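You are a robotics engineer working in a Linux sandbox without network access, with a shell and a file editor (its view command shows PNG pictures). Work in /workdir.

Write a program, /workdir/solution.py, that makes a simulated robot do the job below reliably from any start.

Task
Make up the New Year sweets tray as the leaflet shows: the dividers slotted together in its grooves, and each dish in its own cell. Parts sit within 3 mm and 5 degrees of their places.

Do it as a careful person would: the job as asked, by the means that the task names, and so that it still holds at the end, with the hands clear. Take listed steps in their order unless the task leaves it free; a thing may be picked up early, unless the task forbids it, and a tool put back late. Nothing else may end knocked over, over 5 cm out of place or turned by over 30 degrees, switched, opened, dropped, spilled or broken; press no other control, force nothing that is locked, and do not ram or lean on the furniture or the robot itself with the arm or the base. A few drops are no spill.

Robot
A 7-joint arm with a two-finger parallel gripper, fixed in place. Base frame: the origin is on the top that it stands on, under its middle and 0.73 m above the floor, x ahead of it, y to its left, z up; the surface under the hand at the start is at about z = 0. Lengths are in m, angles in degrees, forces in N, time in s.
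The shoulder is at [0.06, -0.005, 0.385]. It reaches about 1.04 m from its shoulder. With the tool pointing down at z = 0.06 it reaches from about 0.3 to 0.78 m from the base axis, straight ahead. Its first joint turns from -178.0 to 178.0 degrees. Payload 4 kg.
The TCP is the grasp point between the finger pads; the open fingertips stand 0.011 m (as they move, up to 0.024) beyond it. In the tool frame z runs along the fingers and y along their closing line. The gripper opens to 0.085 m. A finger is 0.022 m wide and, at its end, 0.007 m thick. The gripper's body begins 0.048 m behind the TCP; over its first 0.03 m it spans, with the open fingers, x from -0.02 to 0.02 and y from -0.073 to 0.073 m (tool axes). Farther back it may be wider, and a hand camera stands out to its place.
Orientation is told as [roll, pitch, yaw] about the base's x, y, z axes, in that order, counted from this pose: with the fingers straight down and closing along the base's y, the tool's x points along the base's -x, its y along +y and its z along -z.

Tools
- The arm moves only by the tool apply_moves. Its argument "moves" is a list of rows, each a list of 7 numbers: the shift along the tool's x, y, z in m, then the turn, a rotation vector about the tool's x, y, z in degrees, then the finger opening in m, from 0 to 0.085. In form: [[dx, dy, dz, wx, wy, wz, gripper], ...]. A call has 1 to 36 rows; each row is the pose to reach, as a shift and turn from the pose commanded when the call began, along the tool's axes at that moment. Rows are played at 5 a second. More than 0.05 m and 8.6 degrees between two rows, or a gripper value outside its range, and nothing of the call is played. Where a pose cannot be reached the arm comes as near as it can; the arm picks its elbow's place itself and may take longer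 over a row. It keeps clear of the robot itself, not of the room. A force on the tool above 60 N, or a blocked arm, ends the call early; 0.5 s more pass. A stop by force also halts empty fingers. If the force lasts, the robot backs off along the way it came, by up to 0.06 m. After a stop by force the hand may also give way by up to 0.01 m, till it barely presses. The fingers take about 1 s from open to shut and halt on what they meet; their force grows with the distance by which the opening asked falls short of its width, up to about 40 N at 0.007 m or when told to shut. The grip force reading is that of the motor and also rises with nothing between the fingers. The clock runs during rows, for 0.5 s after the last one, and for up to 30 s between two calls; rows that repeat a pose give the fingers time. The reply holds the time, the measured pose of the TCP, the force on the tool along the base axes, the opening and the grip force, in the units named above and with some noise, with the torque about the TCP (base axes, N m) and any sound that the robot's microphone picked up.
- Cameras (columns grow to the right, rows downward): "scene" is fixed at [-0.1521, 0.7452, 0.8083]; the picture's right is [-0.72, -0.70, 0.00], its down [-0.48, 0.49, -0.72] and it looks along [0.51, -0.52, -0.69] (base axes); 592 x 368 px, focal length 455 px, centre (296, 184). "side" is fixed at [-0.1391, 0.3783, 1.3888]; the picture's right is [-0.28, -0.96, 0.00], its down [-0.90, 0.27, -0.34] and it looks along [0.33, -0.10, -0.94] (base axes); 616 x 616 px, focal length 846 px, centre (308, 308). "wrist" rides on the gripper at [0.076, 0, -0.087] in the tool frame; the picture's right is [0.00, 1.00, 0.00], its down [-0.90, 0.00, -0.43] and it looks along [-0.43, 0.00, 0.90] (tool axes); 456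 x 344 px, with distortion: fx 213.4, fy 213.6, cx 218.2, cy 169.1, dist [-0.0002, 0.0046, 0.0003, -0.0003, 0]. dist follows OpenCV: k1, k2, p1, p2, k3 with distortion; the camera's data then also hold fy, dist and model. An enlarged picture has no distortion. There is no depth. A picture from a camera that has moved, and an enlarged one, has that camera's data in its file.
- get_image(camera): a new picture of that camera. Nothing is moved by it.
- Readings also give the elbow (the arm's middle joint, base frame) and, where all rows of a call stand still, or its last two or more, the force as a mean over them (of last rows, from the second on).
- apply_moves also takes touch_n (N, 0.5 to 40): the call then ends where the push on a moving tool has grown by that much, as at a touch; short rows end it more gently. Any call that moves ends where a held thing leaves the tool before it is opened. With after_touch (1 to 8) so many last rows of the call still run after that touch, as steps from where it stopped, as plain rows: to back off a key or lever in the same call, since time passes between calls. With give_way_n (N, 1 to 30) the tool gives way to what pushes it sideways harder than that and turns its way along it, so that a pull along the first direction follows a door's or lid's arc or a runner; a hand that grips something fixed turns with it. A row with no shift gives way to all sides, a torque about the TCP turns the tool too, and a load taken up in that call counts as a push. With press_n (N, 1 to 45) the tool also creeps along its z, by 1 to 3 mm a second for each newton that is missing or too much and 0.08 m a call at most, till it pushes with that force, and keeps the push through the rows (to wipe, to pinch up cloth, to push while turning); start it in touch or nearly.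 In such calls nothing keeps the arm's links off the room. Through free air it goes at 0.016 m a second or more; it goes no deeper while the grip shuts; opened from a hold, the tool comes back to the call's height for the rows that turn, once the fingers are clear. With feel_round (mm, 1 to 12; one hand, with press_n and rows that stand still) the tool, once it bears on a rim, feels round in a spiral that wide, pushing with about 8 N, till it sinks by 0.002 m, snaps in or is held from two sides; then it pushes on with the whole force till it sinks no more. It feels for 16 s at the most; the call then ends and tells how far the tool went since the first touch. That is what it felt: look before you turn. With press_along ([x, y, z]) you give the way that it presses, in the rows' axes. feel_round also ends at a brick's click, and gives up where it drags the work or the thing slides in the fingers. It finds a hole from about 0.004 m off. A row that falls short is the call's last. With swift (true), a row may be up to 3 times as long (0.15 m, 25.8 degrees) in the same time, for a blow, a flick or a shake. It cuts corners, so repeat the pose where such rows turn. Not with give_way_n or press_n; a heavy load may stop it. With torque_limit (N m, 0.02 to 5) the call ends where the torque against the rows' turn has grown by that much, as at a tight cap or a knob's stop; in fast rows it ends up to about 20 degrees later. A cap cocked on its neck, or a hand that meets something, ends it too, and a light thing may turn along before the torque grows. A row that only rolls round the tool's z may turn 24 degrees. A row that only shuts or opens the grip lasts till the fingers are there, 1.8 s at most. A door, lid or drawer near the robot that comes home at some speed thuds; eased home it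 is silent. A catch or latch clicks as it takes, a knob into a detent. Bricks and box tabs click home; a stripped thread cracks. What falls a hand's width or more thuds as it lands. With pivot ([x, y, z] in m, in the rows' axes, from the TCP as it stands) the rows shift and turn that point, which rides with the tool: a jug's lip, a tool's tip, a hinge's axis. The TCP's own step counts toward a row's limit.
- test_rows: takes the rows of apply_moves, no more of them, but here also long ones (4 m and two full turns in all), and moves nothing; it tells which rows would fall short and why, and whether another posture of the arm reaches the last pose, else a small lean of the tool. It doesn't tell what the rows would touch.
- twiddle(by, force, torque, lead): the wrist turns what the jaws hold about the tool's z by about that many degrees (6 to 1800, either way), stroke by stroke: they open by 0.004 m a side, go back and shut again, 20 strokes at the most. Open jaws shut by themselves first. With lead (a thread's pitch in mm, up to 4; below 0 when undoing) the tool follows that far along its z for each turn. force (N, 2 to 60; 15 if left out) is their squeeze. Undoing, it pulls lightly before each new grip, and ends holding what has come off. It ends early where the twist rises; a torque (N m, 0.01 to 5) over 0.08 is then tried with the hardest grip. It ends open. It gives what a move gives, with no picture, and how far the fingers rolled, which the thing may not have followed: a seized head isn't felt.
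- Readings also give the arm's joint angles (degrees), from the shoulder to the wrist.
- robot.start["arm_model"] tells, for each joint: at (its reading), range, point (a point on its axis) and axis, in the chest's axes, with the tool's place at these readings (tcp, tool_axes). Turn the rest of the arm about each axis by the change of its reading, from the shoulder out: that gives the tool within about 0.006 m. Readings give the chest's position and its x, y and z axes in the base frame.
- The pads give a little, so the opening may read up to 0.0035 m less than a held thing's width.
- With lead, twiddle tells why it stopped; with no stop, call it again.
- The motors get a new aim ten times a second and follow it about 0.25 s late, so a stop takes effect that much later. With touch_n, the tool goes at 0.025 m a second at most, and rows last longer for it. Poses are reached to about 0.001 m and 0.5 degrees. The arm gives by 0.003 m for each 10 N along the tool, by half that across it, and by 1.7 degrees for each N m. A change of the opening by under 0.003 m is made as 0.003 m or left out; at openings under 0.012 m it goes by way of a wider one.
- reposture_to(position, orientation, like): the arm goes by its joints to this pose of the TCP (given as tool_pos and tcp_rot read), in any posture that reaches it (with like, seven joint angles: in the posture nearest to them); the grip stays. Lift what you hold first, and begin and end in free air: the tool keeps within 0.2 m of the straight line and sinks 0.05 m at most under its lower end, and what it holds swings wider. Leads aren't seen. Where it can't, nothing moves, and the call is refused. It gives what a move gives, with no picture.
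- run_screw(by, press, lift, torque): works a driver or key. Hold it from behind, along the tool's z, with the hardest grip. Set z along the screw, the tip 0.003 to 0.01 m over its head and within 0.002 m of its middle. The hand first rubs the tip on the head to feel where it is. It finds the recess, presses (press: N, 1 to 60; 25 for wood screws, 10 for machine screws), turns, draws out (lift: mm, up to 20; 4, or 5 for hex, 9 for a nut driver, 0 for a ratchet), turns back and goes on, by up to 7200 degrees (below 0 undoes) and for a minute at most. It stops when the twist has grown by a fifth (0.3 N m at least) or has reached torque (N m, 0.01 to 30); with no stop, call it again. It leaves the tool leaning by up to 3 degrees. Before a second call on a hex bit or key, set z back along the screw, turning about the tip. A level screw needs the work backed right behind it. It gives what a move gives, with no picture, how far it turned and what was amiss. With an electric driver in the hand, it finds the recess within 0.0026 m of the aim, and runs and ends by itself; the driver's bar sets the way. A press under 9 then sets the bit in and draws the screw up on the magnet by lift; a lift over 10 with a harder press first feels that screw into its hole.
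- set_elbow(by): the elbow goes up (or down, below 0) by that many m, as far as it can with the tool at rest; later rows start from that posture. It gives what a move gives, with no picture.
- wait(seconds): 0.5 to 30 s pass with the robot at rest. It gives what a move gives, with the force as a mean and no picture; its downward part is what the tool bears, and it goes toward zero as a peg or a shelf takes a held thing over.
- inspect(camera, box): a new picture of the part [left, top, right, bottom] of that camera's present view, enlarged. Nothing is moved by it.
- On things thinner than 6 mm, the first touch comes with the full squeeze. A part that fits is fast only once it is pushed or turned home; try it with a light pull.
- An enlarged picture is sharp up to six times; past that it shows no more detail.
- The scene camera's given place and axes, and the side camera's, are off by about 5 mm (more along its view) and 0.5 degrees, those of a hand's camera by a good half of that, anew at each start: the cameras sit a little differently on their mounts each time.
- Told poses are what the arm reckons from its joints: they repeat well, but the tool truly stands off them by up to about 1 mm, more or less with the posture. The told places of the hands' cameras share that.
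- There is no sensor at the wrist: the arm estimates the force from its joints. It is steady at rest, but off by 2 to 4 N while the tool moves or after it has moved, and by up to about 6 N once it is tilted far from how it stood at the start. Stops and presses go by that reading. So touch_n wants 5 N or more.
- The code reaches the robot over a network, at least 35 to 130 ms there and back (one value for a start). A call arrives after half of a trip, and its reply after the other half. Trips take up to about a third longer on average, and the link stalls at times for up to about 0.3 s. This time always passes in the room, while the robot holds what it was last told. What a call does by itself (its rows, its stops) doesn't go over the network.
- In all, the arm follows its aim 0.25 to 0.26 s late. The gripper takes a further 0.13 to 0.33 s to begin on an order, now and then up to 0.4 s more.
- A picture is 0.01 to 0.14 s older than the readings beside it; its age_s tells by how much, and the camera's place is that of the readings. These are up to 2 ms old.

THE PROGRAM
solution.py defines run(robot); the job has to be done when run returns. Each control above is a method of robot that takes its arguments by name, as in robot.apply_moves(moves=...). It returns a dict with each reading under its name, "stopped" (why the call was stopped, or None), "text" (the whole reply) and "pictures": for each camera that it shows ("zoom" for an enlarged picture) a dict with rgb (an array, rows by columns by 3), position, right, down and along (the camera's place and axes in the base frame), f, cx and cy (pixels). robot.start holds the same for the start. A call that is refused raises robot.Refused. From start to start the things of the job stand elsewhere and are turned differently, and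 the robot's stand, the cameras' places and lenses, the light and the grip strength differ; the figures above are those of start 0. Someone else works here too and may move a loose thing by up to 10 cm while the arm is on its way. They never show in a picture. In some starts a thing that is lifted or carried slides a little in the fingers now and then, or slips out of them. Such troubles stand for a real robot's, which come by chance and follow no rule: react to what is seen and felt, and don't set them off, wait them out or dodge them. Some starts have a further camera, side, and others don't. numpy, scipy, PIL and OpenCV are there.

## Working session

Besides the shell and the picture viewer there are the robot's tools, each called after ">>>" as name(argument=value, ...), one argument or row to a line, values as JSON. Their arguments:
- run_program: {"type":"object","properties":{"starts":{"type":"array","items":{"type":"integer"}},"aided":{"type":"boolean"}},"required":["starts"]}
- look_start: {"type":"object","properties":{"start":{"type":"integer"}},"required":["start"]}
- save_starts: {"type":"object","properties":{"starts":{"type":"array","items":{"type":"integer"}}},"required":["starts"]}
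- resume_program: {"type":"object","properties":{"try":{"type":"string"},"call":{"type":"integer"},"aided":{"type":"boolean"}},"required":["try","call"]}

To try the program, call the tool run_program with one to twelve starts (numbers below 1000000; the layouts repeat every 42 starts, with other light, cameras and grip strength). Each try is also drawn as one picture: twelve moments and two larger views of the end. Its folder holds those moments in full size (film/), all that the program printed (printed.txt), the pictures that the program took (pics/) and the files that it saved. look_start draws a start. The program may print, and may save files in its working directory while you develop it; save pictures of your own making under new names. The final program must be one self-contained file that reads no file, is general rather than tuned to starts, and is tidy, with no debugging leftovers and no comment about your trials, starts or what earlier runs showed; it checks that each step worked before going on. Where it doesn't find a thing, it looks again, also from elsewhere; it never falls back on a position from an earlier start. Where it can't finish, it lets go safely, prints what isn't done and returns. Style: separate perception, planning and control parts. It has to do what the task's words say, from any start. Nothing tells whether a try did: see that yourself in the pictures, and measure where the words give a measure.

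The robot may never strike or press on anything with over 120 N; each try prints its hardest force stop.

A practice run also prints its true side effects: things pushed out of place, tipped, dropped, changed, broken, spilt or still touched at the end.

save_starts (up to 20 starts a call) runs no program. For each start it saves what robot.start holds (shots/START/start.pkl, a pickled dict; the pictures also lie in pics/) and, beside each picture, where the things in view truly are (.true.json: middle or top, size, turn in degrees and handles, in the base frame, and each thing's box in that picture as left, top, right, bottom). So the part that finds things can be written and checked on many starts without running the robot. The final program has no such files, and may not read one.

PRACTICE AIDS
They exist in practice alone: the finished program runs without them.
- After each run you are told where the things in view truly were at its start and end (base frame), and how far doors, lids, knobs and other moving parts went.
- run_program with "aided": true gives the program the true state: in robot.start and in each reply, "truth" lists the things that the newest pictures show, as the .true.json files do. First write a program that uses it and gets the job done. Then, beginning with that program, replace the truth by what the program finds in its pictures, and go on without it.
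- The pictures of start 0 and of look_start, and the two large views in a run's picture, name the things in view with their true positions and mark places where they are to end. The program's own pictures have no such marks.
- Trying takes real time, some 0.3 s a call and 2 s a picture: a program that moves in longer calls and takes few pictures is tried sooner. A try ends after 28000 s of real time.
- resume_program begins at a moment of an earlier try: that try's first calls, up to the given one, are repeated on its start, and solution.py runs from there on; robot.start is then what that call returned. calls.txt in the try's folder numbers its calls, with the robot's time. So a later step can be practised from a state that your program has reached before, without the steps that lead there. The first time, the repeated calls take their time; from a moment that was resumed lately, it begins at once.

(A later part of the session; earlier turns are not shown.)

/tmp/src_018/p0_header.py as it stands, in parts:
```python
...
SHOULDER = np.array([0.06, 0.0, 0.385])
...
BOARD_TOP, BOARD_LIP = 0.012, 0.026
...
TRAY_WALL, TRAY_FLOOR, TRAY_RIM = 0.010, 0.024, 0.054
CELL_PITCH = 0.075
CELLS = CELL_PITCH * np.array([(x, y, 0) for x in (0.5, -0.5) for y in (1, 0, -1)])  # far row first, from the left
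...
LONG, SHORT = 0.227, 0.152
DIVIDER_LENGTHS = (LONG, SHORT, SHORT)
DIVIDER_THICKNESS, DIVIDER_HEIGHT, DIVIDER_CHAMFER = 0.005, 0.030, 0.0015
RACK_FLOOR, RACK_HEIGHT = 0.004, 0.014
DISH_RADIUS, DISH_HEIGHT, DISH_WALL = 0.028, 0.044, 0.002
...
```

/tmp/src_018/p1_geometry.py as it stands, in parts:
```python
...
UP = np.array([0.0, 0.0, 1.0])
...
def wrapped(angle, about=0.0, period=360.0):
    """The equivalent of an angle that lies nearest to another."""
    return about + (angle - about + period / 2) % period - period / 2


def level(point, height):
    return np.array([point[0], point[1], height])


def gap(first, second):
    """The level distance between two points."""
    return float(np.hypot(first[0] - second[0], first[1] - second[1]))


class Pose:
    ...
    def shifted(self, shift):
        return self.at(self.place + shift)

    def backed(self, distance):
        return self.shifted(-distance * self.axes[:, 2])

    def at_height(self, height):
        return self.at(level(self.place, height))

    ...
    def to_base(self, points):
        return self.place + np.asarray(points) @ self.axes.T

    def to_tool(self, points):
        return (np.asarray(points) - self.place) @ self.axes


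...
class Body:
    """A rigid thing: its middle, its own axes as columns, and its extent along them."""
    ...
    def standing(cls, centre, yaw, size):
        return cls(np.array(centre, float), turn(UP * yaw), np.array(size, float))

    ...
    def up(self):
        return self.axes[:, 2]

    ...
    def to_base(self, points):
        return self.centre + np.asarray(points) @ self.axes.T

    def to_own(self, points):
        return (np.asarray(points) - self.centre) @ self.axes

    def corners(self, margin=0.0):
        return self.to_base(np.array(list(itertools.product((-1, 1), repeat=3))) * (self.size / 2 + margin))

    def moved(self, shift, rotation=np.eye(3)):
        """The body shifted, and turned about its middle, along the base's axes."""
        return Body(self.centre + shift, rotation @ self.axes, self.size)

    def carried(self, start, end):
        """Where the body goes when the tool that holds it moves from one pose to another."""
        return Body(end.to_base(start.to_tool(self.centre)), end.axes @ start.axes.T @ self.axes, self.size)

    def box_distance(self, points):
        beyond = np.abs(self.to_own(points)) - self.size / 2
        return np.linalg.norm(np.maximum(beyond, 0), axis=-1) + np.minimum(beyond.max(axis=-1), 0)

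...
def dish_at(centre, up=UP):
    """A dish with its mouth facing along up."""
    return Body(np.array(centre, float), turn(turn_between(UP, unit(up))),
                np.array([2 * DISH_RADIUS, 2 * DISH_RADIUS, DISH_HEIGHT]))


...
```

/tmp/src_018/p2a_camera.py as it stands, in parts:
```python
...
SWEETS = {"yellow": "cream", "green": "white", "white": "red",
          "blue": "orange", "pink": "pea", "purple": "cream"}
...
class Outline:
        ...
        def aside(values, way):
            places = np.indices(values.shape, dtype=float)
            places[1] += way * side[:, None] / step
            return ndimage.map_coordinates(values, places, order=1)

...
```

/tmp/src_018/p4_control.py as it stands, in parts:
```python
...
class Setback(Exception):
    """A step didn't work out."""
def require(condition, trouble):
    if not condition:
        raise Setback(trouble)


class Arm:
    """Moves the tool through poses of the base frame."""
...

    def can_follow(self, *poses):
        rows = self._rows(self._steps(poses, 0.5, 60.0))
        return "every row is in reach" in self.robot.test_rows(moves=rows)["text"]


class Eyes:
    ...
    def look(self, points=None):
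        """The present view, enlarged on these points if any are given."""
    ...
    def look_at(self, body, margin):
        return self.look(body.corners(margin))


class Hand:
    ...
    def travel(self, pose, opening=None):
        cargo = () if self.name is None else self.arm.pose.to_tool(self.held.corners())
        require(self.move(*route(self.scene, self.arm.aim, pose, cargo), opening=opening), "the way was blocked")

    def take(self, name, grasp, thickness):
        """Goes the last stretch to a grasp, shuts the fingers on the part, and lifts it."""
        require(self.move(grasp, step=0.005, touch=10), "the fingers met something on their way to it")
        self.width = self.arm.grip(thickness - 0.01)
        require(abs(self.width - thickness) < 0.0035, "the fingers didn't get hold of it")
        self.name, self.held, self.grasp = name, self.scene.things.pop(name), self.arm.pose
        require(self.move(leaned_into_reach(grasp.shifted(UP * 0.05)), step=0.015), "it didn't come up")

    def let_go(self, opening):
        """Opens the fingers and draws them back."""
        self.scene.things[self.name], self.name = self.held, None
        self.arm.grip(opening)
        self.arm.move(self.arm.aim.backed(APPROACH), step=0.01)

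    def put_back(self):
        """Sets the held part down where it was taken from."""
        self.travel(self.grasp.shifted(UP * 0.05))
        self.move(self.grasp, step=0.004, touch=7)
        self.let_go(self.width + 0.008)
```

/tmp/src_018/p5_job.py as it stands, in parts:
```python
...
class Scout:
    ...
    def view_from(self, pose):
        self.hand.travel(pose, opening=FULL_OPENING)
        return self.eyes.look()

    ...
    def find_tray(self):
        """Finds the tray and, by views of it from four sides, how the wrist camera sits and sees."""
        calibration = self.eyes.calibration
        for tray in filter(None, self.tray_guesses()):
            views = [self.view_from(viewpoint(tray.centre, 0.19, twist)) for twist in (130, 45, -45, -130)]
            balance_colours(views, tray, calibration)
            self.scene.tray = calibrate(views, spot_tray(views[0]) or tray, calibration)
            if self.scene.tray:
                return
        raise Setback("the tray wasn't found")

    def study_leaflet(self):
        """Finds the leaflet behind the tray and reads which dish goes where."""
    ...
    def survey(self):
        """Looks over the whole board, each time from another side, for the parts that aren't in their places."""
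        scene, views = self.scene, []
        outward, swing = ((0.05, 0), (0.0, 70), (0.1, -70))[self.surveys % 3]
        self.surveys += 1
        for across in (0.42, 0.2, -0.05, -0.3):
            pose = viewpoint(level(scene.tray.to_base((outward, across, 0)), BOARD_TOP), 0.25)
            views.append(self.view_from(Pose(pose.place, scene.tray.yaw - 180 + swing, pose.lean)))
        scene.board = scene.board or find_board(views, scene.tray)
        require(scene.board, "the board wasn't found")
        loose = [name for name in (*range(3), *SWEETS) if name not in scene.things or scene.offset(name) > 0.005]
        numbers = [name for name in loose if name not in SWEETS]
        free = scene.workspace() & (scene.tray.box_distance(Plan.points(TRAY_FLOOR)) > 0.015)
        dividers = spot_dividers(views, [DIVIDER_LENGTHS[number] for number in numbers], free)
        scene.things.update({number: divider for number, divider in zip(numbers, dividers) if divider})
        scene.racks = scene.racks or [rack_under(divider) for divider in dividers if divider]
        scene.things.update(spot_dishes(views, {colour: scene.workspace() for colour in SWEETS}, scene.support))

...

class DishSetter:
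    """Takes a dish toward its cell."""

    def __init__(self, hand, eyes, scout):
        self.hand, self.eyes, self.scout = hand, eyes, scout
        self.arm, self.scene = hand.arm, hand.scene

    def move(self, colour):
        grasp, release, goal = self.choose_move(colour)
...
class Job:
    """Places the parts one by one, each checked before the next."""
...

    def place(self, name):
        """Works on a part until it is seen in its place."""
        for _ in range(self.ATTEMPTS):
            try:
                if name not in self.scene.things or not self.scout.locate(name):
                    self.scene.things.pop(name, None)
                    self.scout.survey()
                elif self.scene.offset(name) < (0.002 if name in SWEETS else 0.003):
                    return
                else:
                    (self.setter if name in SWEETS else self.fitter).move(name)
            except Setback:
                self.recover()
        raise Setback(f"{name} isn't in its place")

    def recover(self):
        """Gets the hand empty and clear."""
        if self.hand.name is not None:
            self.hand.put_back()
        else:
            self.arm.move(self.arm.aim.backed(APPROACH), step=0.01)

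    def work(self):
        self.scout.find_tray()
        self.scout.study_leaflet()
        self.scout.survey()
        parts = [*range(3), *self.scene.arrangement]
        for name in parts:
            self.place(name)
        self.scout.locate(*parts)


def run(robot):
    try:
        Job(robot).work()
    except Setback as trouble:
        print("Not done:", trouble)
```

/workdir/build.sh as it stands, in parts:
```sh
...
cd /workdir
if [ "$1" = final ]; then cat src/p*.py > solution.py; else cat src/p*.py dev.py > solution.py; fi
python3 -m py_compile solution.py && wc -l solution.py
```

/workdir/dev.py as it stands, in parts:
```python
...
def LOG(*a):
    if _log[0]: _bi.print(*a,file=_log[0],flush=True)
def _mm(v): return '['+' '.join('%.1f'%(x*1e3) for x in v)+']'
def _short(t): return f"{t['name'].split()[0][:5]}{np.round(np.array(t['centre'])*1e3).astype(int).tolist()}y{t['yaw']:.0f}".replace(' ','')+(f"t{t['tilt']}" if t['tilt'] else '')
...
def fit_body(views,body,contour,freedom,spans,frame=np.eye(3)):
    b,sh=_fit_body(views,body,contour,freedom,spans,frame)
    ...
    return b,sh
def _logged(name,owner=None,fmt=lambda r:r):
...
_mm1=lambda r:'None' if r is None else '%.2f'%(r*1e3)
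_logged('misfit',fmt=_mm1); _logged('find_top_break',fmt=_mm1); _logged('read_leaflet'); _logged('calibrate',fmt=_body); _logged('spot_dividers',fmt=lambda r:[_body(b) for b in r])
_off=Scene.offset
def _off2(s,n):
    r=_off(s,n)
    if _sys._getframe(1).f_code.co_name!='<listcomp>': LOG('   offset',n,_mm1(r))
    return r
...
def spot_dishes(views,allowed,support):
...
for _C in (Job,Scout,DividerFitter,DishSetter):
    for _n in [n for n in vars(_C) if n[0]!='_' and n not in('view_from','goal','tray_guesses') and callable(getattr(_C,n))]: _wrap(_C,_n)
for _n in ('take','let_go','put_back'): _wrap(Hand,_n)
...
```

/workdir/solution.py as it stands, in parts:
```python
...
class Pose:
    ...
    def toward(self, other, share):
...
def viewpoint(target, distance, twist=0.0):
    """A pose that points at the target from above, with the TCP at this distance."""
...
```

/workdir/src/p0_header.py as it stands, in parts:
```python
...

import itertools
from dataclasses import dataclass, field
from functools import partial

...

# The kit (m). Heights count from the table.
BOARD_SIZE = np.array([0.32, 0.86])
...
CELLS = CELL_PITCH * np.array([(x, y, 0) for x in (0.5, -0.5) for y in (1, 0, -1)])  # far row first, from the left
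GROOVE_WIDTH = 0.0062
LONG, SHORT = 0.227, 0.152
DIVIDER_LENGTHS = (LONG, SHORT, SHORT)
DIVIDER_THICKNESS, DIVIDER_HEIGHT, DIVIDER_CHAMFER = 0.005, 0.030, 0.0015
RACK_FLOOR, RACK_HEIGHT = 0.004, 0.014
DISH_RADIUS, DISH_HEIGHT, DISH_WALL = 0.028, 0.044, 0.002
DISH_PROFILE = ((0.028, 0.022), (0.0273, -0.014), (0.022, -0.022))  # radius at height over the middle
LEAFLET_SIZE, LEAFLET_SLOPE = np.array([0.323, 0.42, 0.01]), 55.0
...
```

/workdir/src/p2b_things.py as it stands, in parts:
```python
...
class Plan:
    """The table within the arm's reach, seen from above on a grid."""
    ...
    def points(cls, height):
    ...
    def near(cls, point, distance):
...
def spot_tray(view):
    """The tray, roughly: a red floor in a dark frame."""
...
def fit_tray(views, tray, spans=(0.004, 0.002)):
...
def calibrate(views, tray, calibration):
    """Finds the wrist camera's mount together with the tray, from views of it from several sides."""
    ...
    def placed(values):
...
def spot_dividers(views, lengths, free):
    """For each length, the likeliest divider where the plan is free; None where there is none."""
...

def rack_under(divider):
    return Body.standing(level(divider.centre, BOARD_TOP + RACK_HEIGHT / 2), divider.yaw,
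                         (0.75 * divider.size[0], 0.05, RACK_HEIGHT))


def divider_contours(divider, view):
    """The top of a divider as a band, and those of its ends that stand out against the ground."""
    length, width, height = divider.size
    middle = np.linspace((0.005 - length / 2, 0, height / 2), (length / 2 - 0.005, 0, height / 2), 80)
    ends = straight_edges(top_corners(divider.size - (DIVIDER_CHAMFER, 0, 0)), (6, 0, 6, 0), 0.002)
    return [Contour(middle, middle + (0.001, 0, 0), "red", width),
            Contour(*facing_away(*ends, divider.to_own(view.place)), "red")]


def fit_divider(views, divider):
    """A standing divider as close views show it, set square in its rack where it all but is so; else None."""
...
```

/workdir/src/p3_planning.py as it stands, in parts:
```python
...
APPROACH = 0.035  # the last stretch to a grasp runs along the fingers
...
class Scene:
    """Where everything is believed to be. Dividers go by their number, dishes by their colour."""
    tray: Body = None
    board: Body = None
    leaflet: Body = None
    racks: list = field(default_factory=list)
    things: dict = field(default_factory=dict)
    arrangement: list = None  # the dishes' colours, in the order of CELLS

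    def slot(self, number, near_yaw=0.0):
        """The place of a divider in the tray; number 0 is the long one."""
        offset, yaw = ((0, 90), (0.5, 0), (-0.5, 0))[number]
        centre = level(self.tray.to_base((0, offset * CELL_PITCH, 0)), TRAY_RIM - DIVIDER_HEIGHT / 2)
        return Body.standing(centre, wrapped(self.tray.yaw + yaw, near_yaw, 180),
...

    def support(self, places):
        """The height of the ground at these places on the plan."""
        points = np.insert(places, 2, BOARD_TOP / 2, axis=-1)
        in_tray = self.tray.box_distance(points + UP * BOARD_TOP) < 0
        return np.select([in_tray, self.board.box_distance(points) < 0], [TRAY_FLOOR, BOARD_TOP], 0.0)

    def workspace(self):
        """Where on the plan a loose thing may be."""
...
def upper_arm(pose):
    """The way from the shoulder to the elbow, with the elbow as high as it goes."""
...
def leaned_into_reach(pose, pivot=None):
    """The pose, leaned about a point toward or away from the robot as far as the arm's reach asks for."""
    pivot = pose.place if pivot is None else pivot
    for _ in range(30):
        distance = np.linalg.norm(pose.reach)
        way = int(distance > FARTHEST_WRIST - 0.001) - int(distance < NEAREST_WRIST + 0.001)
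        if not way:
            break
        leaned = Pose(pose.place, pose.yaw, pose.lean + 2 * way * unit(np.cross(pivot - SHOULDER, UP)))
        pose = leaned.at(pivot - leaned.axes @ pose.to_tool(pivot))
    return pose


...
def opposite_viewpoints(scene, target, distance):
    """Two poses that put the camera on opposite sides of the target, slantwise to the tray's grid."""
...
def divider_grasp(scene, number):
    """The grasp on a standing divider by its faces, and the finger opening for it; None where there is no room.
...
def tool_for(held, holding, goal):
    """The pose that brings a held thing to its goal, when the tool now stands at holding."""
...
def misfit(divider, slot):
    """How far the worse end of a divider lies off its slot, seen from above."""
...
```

View /workdir/v/a.png

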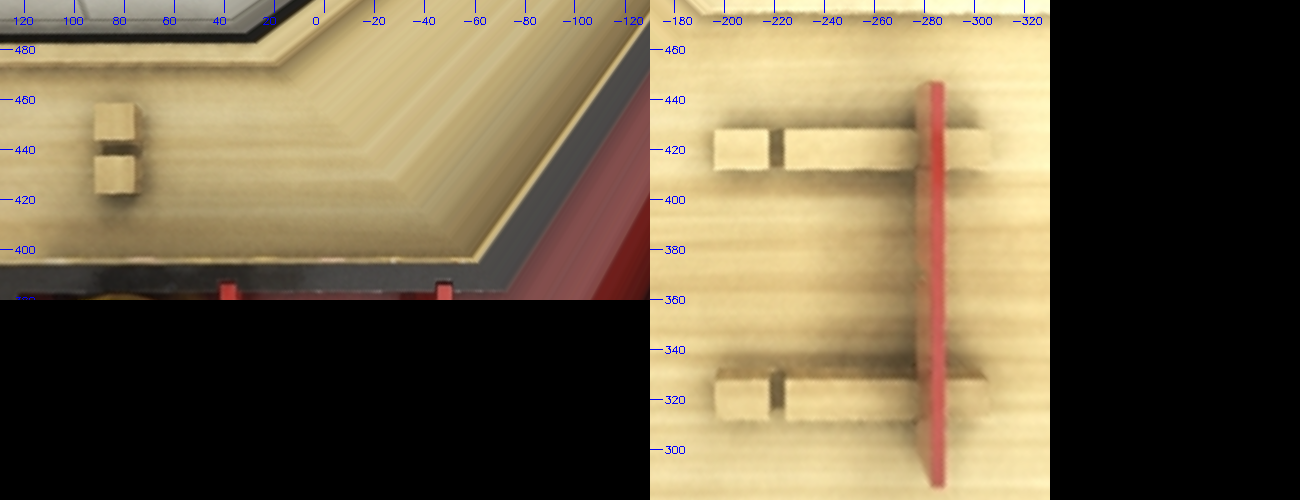

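```bash
cd /workdir
python3 - <<'E'
def sub(f,a,b,cnt=1):
    s=open(f).read(); assert s.count(a)>=1,(f,a); open(f,'w').write(s.replace(a,b,cnt))
def cut(f,a,b,new=''):
    s=open(f).read(); i=s.index(a); j=s.index(b,i) if b else len(s); open(f,'w').write(s[:i]+new+s[j:])
sub('src/p0_header.py','GROOVE_WIDTH = 0.0062\n','')
sub('src/p0_header.py','RACK_FLOOR, RACK_HEIGHT = 0.004, 0.014\n','''RACK_FLOOR, RACK_HEIGHT = 0.004, 0.014
RACK_BLOCKS = {LONG: (0.082, 0.016, 0.036), SHORT: (0.05, 0.016, 0.06)}  # from the middle, along, across
''')
cut('src/p2b_things.py','def rack_under(','def divider_contours(','''def rack_under(divider):
    """The two blocks that a divider stands in."""
    offset, *size = RACK_BLOCKS[divider.size[0]]
    return [Body.standing(level(divider.to_base((side * offset, 0, 0)), BOARD_TOP + RACK_HEIGHT / 2), divider.yaw,
                          (*size, RACK_HEIGHT)) for side in (-1, 1)]


''')
cut('src/p3_planning.py','    racks: list','    def support(','''    berths: dict = field(default_factory=dict)  # how each divider stood in its rack
    things: dict = field(default_factory=dict)
    placed: set = field(default_factory=set)  # the parts that were last seen in their places
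    arrangement: list = None  # the dishes' colours, in the order of CELLS

    @property
    def racks(self):
        return [block for berth in self.berths.values() for block in rack_under(berth)]

    def slot(self, number, near_yaw=0.0):
        """The place of a divider in the tray; number 0 is the long one."""
        offset, yaw = ((0, 90), (0.5, 0), (-0.5, 0))[number]
        centre = level(self.tray.to_base((0, offset * CELL_PITCH, 0)), TRAY_RIM - DIVIDER_HEIGHT / 2)
        return Body.standing(centre, wrapped(self.tray.yaw + yaw, near_yaw, 180),
                             (DIVIDER_LENGTHS[number], DIVIDER_THICKNESS, DIVIDER_HEIGHT))

    def cell(self, colour):
        """The place of a dish in the tray."""
        centre = self.tray.to_base(CELLS[self.arrangement.index(colour)])
        return dish_at(level(centre, TRAY_FLOOR + DISH_HEIGHT / 2)).moved(0, self.tray.axes)

    def offset(self, name):
        """How far a dish's axis is off its place at the worst; for a divider, its ends, across and in height."""
        thing = self.things[name]
        place, axis = (self.cell(name), UP) if name in SWEETS else (self.slot(name, thing.yaw), np.array([1, 0, 0]))
        ends = np.outer((-0.5, 0.5), place.size * axis)
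        return float(np.linalg.norm((place.to_own(thing.to_base(ends)) - ends) * (1 - 0.7 * axis), axis=1).max())

    def move_tray(self, tray):
        """Takes note of where the tray now stands, with all that is in it."""
        for name in self.placed:
            self.things[name] = self.things[name].carried(self.tray, tray)
        self.tray = tray

''')
sub('src/p1_geometry.py','''"""Where the body goes when the tool that holds it moves from one pose to another."""
        return Body(end.to_base(start.to_tool(self.centre)),''','''"""Where the body goes when the tool or the body that bears it moves from one pose to another."""
        return Body(end.to_base(start.to_own(self.centre)),''')
import glob
for f in glob.glob('src/p*.py'):
    s=open(f).read(); open(f,'w').write(s.replace('to_tool(','to_own('))
sub('src/p4_control.py','''    def can_follow(''','''    def raise_elbow(self):
        """Brings the elbow back up where it has drifted aside."""
        sag = SHOULDER[2] + upper_arm(self.pose)[2] - self.reading["elbow"][2]
        if sag > 0.04:
            self.reading = self.robot.set_elbow(by=float(sag))
            self.aim = self.pose

    def unwind(self):
        """Goes back to the start by the joints, where the wrist has bent back or wound itself up."""
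        joints, start = self.reading["joint angles"], self.robot.start
        if joints[5] < -20 or max(abs(joints[2]), abs(joints[4])) > 110:
            self.move(self.aim.at_height(start["tool_pos"][2]))
            self.reading = self.robot.reposture_to(position=list(start["tool_pos"]), like=list(start["joint angles"]),
                                                   orientation=list(start["tcp_rot"]))
            self.aim = self.pose

    def can_follow(''')
sub('src/p4_control.py','''        cargo = () if self.name is None else self.arm.pose.to_own(self.held.corners())
        require''','''        """Goes to a pose over everything, allowing for a held part that hangs askew."""
        cargo = ()
        if self.name is None:
            self.arm.raise_elbow()
        else:
            cargo = self.arm.pose.to_own(self.held.corners(0.1 * self.held.size[0]))
        require''')
sub('src/p4_control.py','''        self.name, self.held, self.grasp = name, self.scene.things.pop(name), self.arm.pose
''','''        self.name, self.held, self.grasp = name, self.scene.things.pop(name), self.arm.pose
        self.scene.placed.discard(name)
''')
cut('src/p5_job.py','        loose = [name for name','class DishSetter','''        numbers = [number for number in range(3) if number not in scene.berths]
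        free = scene.workspace() & (scene.tray.box_distance(Plan.points(TRAY_FLOOR)) > 0.015)
        for berth in scene.berths.values():
            free &= berth.box_distance(Plan.points(berth.centre[2])) > 0.02
        dividers = spot_dividers(views, [DIVIDER_LENGTHS[number] for number in numbers], free)
        found = {number: divider for number, divider in zip(numbers, dividers) if divider}
        scene.berths.update(found)
        free = scene.workspace()
        for colour in scene.placed & set(SWEETS):
            free &= ~Plan.near(scene.things[colour].centre, DISH_RADIUS)
        found.update(spot_dishes(views, {colour: free for colour in set(SWEETS) - scene.placed}, scene.support))
        scene.things.update(found)

    def views_round(self, middle, distance):
        """Goes to two viewpoints on opposite sides of a point, and gives the whole view from each."""
        for pose in sorted(opposite_viewpoints(self.scene, middle, distance), key=self.hand.arm.pose.swing_to):
            yield self.view_from(pose)

    def locate(self, *names):
        """Measures parts afresh from two sides, and with them the tray. Gives the names of those that it saw."""
        scene = self.scene
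        middle = np.mean([scene.things[name].centre for name in names], axis=0)
        wide, close = [], {name: [] for name in names}
        for view in self.views_round(middle, 0.08 + 0.6 * max(scene.things[name].size[0] for name in names)):
            wide.append(view)
            for name in names:
                close[name].append(self.eyes.look_at(scene.things[name], 0.012))
        if gap(middle, scene.tray.centre) < 0.12:
            self.follow_tray(wide)
        found = {}
        for name in names:
            thing = scene.things[name]
            if name in SWEETS:
                found.update(spot_dishes(close[name], {name: Plan.near(thing.centre, 0.03)}, scene.support))
            elif divider := fit_divider(close[name], thing):
                found[name] = divider
        scene.things.update(found)
        return list(found)

    def follow_tray(self, views=None):
        """Measures the tray afresh, which stands loose on the board."""
        views = views or list(self.views_round(self.scene.tray.centre, 0.19))
        for spans in ((0.004, 0.002), (0.015, 0.008, 0.004, 0.002)):
            tray, share = fit_tray(views, self.scene.tray, spans)
            if share > 0.6:
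                return self.scene.move_tray(tray)
        return self.find_tray()


class DividerFitter:
    """Takes a divider from its rack and slides it into its grooves."""

    NUDGES = ((0, 0, 0), (0, 0.0007, 0), (0, -0.0007, 0), (0.0009, 0, 0), (-0.0009, 0, 0))  # after each miss

    def __init__(self, hand, eyes, scout):
        self.hand, self.eyes, self.scout = hand, eyes, scout
        self.arm, self.scene = hand.arm, hand.scene
        self.nudges = [itertools.cycle(self.NUDGES) for _ in DIVIDER_LENGTHS]

    def move(self, number):
        self.pick(number)
        self.measure_held()
        slot = self.sight_slot(number)
        if self.insert(slot.moved(slot.axes @ next(self.nudges[number]))):
            self.hand.let_go(0.016)
        else:
            self.hand.put_back()
            self.scout.follow_tray()

    def pick(self, number):
        choice = divider_grasp(self.scene, number)
        require(choice, "there is no room to take it")
        grasp, opening = choice
        self.hand.travel(grasp.backed(APPROACH), opening=opening)
        divider = self.scene.things[number]
        seen, share = fit_body([self.eyes.look()], divider, divider_contours, (0, 0.003, 0, 0, 0, 2),
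                               (0.004, 0.002), divider.axes)
        require(share > 0.5, "it isn't where it was")
        self.scene.things[number] = seen
        self.hand.take(number, grasp.shifted(seen.centre - divider.centre), DIVIDER_THICKNESS)

    def measure_held(self):
        """Finds the line on which the pads hold the divider, while the pale board is behind it."""
        held, view = self.hand.held, self.eyes.look(self.arm.pose.to_base([(0.02, 0, 0.006), (0.09, 0, 0.006)]))
        self.hand.held, share = fit_body([view], held, divider_contours, (0, 0.002, 0, 0, 0, 1), (0.003, 0.001),
                                         held.axes)
        require(share > 0.4, "it can't be made out in the fingers")

    def sight_slot(self, number):
        """Carries the divider over its slot, and finds that slot's line in the same view as the divider's."""
        hand, scene = self.hand, self.scene
        slot = scene.slot(number, hand.held.yaw)
        hand.travel(tool_for(hand.held, self.arm.pose, slot).at_height(0.16))
        tray, share = fit_body([self.eyes.look()], scene.tray, tray_contours, (0, 0.002, 0, 0, 0, 0.5),
                               (0.003, 0.002), slot.axes)
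        if share < 0.5:
            hand.put_back()
            self.scout.follow_tray()
            raise Setback("the tray isn't where it was")
        return slot.carried(scene.tray, tray)

    def insert(self, slot):
        """Lines the divider up just over the rim and lowers it. Tells whether it went down to the floor."""
        hand, arm = self.hand, self.arm
        for _ in range(4):
            hand.move(tool_for(hand.held, arm.pose, slot).shifted(UP * 0.046), step=0.015)
            hand.move(tool_for(hand.held, arm.pose, slot).shifted(UP * 0.033), step=0.005, touch=7)
            if misfit(hand.held, slot) < 0.0005:
                break
        height = tool_for(hand.held, arm.pose, slot).place[2]
        hand.move(arm.aim.at_height(height - 0.002), step=0.003, touch=7)
        if 0.001 < arm.pose.place[2] - height < 0.01:
            hand.move(arm.aim.at_height(height - 0.003), step=0.002, touch=12)
        return arm.pose.place[2] - height < 0.002


''')
sub('src/p5_job.py','''            self.scene.tray = calibrate(views, spot_tray(views[0]) or tray, calibration)
            if self.scene.tray:
                return
''','''            if tray := calibrate(views, spot_tray(views[0]) or tray, calibration):
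                return self.scene.move_tray(tray)
''')
cut('src/p5_job.py','    def place(self, name):',None,'''    def place(self, name):
        """Works on a part until it is seen in its place."""
        scene = self.scene
        for _ in range(self.ATTEMPTS):
            try:
                if name not in scene.things or not self.scout.locate(name):
                    scene.things.pop(name, None)
                    self.scout.survey()
                elif scene.offset(name) < TOLERANCE:
                    scene.placed.add(name)
                    return
                else:
                    (self.setter if name in SWEETS else self.fitter).move(name)
            except Setback:
                self.recover()
        raise Setback(f"{describe(name)} isn't in its place")

    def recover(self):
        """Gets the hand empty and clear, and the arm into its usual posture."""
        if self.hand.name is not None:
            with suppress(Setback):
                self.hand.put_back()
        if self.hand.name is not None:
            self.hand.let_go(self.hand.width + 0.008)
        self.arm.move(self.arm.aim.backed(APPROACH), step=0.01)
        self.arm.unwind()

    def work(self):
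        scene = self.scene
        self.scout.find_tray()
        self.scout.study_leaflet()
        self.scout.survey()
        parts = [*range(3), *scene.arrangement]
        for _ in range(3):
            for name in parts:
                if name not in scene.placed:
                    self.place(name)
            scene.placed = {name for name in self.scout.locate(*parts) if scene.offset(name) < TOLERANCE}
            if len(scene.placed) == len(parts):
                return


def describe(name):
    return f"the {name} dish" if name in SWEETS else ("the long divider", "a short divider")[name > 0]


def run(robot):
    try:
        Job(robot).work()
    except Setback as trouble:
        print("Not done:", trouble)
''')
sub('src/p0_header.py','import itertools\n','import itertools\nfrom contextlib import suppress\n')
sub('src/p0_header.py','# The kit (m).','TOLERANCE = 0.0022  # how far off its place a part may be measured\n\n# The kit (m).')
sub('dev.py',"_logged('find_top_break',fmt=_mm1); ","")
sub('dev.py',"'view_from','goal','tray_guesses'","'view_from','views_round','tray_guesses'")
sub('dev.py',"!='<listcomp>'","not in('<listcomp>',)")
E
./build.sh; sed -n 1,70p src/p5_job.py | tail -36
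```

```text
1642 solution.py
        for across in (-0.1, -0.2, 0.0, -0.3, 0.1):
            pose = Pose(level(scene.tray.to_base((0.085, across, 0)), 0.22), scene.tray.yaw, -25 * scene.tray.axes[:, 1])
            leaflet = find_leaflet(self.view_from(Pose.from_axes(pose.place, pose.axes, 30)))
            if leaflet:
                close = self.eyes.look(leaflet.to_base(PANEL_PLACE + circle(0.09, 0)))
                scene.leaflet = find_leaflet(close) or leaflet
                scene.arrangement = read_leaflet(close, scene.leaflet)
                if scene.arrangement:
                    return
        raise Setback("the leaflet couldn't be read")

    def survey(self):
        """Looks over the whole board, each time from another side, for the parts that aren't in their places."""
        scene, views = self.scene, []
        outward, swing = ((0.05, 0), (0.0, 70), (0.1, -70))[self.surveys % 3]
        self.surveys += 1
        for across in (0.42, 0.2, -0.05, -0.3):
            pose = viewpoint(level(scene.tray.to_base((outward, across, 0)), BOARD_TOP), 0.25)
            views.append(self.view_from(Pose(pose.place, scene.tray.yaw - 180 + swing, pose.lean)))
        scene.board = scene.board or find_board(views, scene.tray)
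        require(scene.board, "the board wasn't found")
        numbers = [number for number in range(3) if number not in scene.berths]
        free = scene.workspace() & (scene.tray.box_distance(Plan.points(TRAY_FLOOR)) > 0.015)
        for berth in scene.berths.values():
            free &= berth.box_distance(Plan.points(berth.centre[2])) > 0.02
        dividers = spot_dividers(views, [DIVIDER_LENGTHS[number] for number in numbers], free)
        found = {number: divider for number, divider in zip(numbers, dividers) if divider}
        scene.berths.update(found)
        free = scene.workspace()
        for colour in scene.placed & set(SWEETS):
            free &= ~Plan.near(scene.things[colour].centre, DISH_RADIUS)
        found.update(spot_dishes(views, {colour: free for colour in set(SWEETS) - scene.placed}, scene.support))
        scene.things.update(found)

    def views_round(self, middle, distance):
        """Goes to two viewpoints on opposite sides of a point, and gives the whole view from each."""
```

```bash
cd /workdir && cat > x_drop.py <<'E'


def _work(self):
    scene,sc,hand,arm,fit=self.scene,self.scout,self.hand,self.arm,self.fitter
    sc.find_tray(); sc.study_leaflet(); sc.survey()
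    rng=np.random.default_rng(int(abs(arm.robot.start['pictures']['scene']['position'][0])*1e6)+SEED)
    order=[1,0,2] if rng.random()<.3 else [0,1,2]
    if rng.random()<.45:
        self.place(0); order=[1,2]
    for number in order:
        try:
            require(sc.locate(number),'not seen'); fit.pick(number)
            mode=rng.choice(list('AABBC')); start=arm.aim
            goal=tool_for(hand.held,arm.pose,scene.slot(number,hand.held.yaw)).at_height(.16)
            if mode=='A':
                off=np.append(rng.normal(0,.005,2),0)
                hand.move(start.shifted(off-UP*rng.uniform(0,.025))); nxt=arm.aim.shifted(off+UP*.02)
            elif mode=='B':
                s=rng.uniform(.05,.8); start=start.at_height(.125); hand.move(start,start.toward(goal,s)); nxt=start.toward(goal,s+.15)
            else:
                hand.move(start.at_height(.125),goal,goal.at_height(rng.uniform(.1,.16))); nxt=arm.aim.shifted(np.append(rng.normal(0,.003,2),0))
            last=hand.held; hand.name=None
            arm.move(nxt,opening=.02,step=.012,rest=4)
        except Setback:
            if hand.name is not None or number not in scene.things: self.recover(); continue
            mode='real'; last=scene.things.pop(number)
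        n0=_rec[0].n
        for twist in (130,45,-45,-130): sc.view_from(viewpoint(level(last.centre,.03),.16,twist))
        _fits.append(('drop',number,mode,last,[i for i in range(n0,_rec[0].n+1) if _rec[0].calls[i][0]=='inspect'],scene.tray,scene.board,scene.leaflet,dict(scene.berths),dict(scene.things)))
        LOG('DROP',number,mode,_mm(last.centre),[_short(t) for t in _rec[0].truth if 'divider' in t['name']])
Job.work=_work
SEED=0
E
cat src/p*.py dev.py x_drop.py > solution.py
```

```text
(no output)
```

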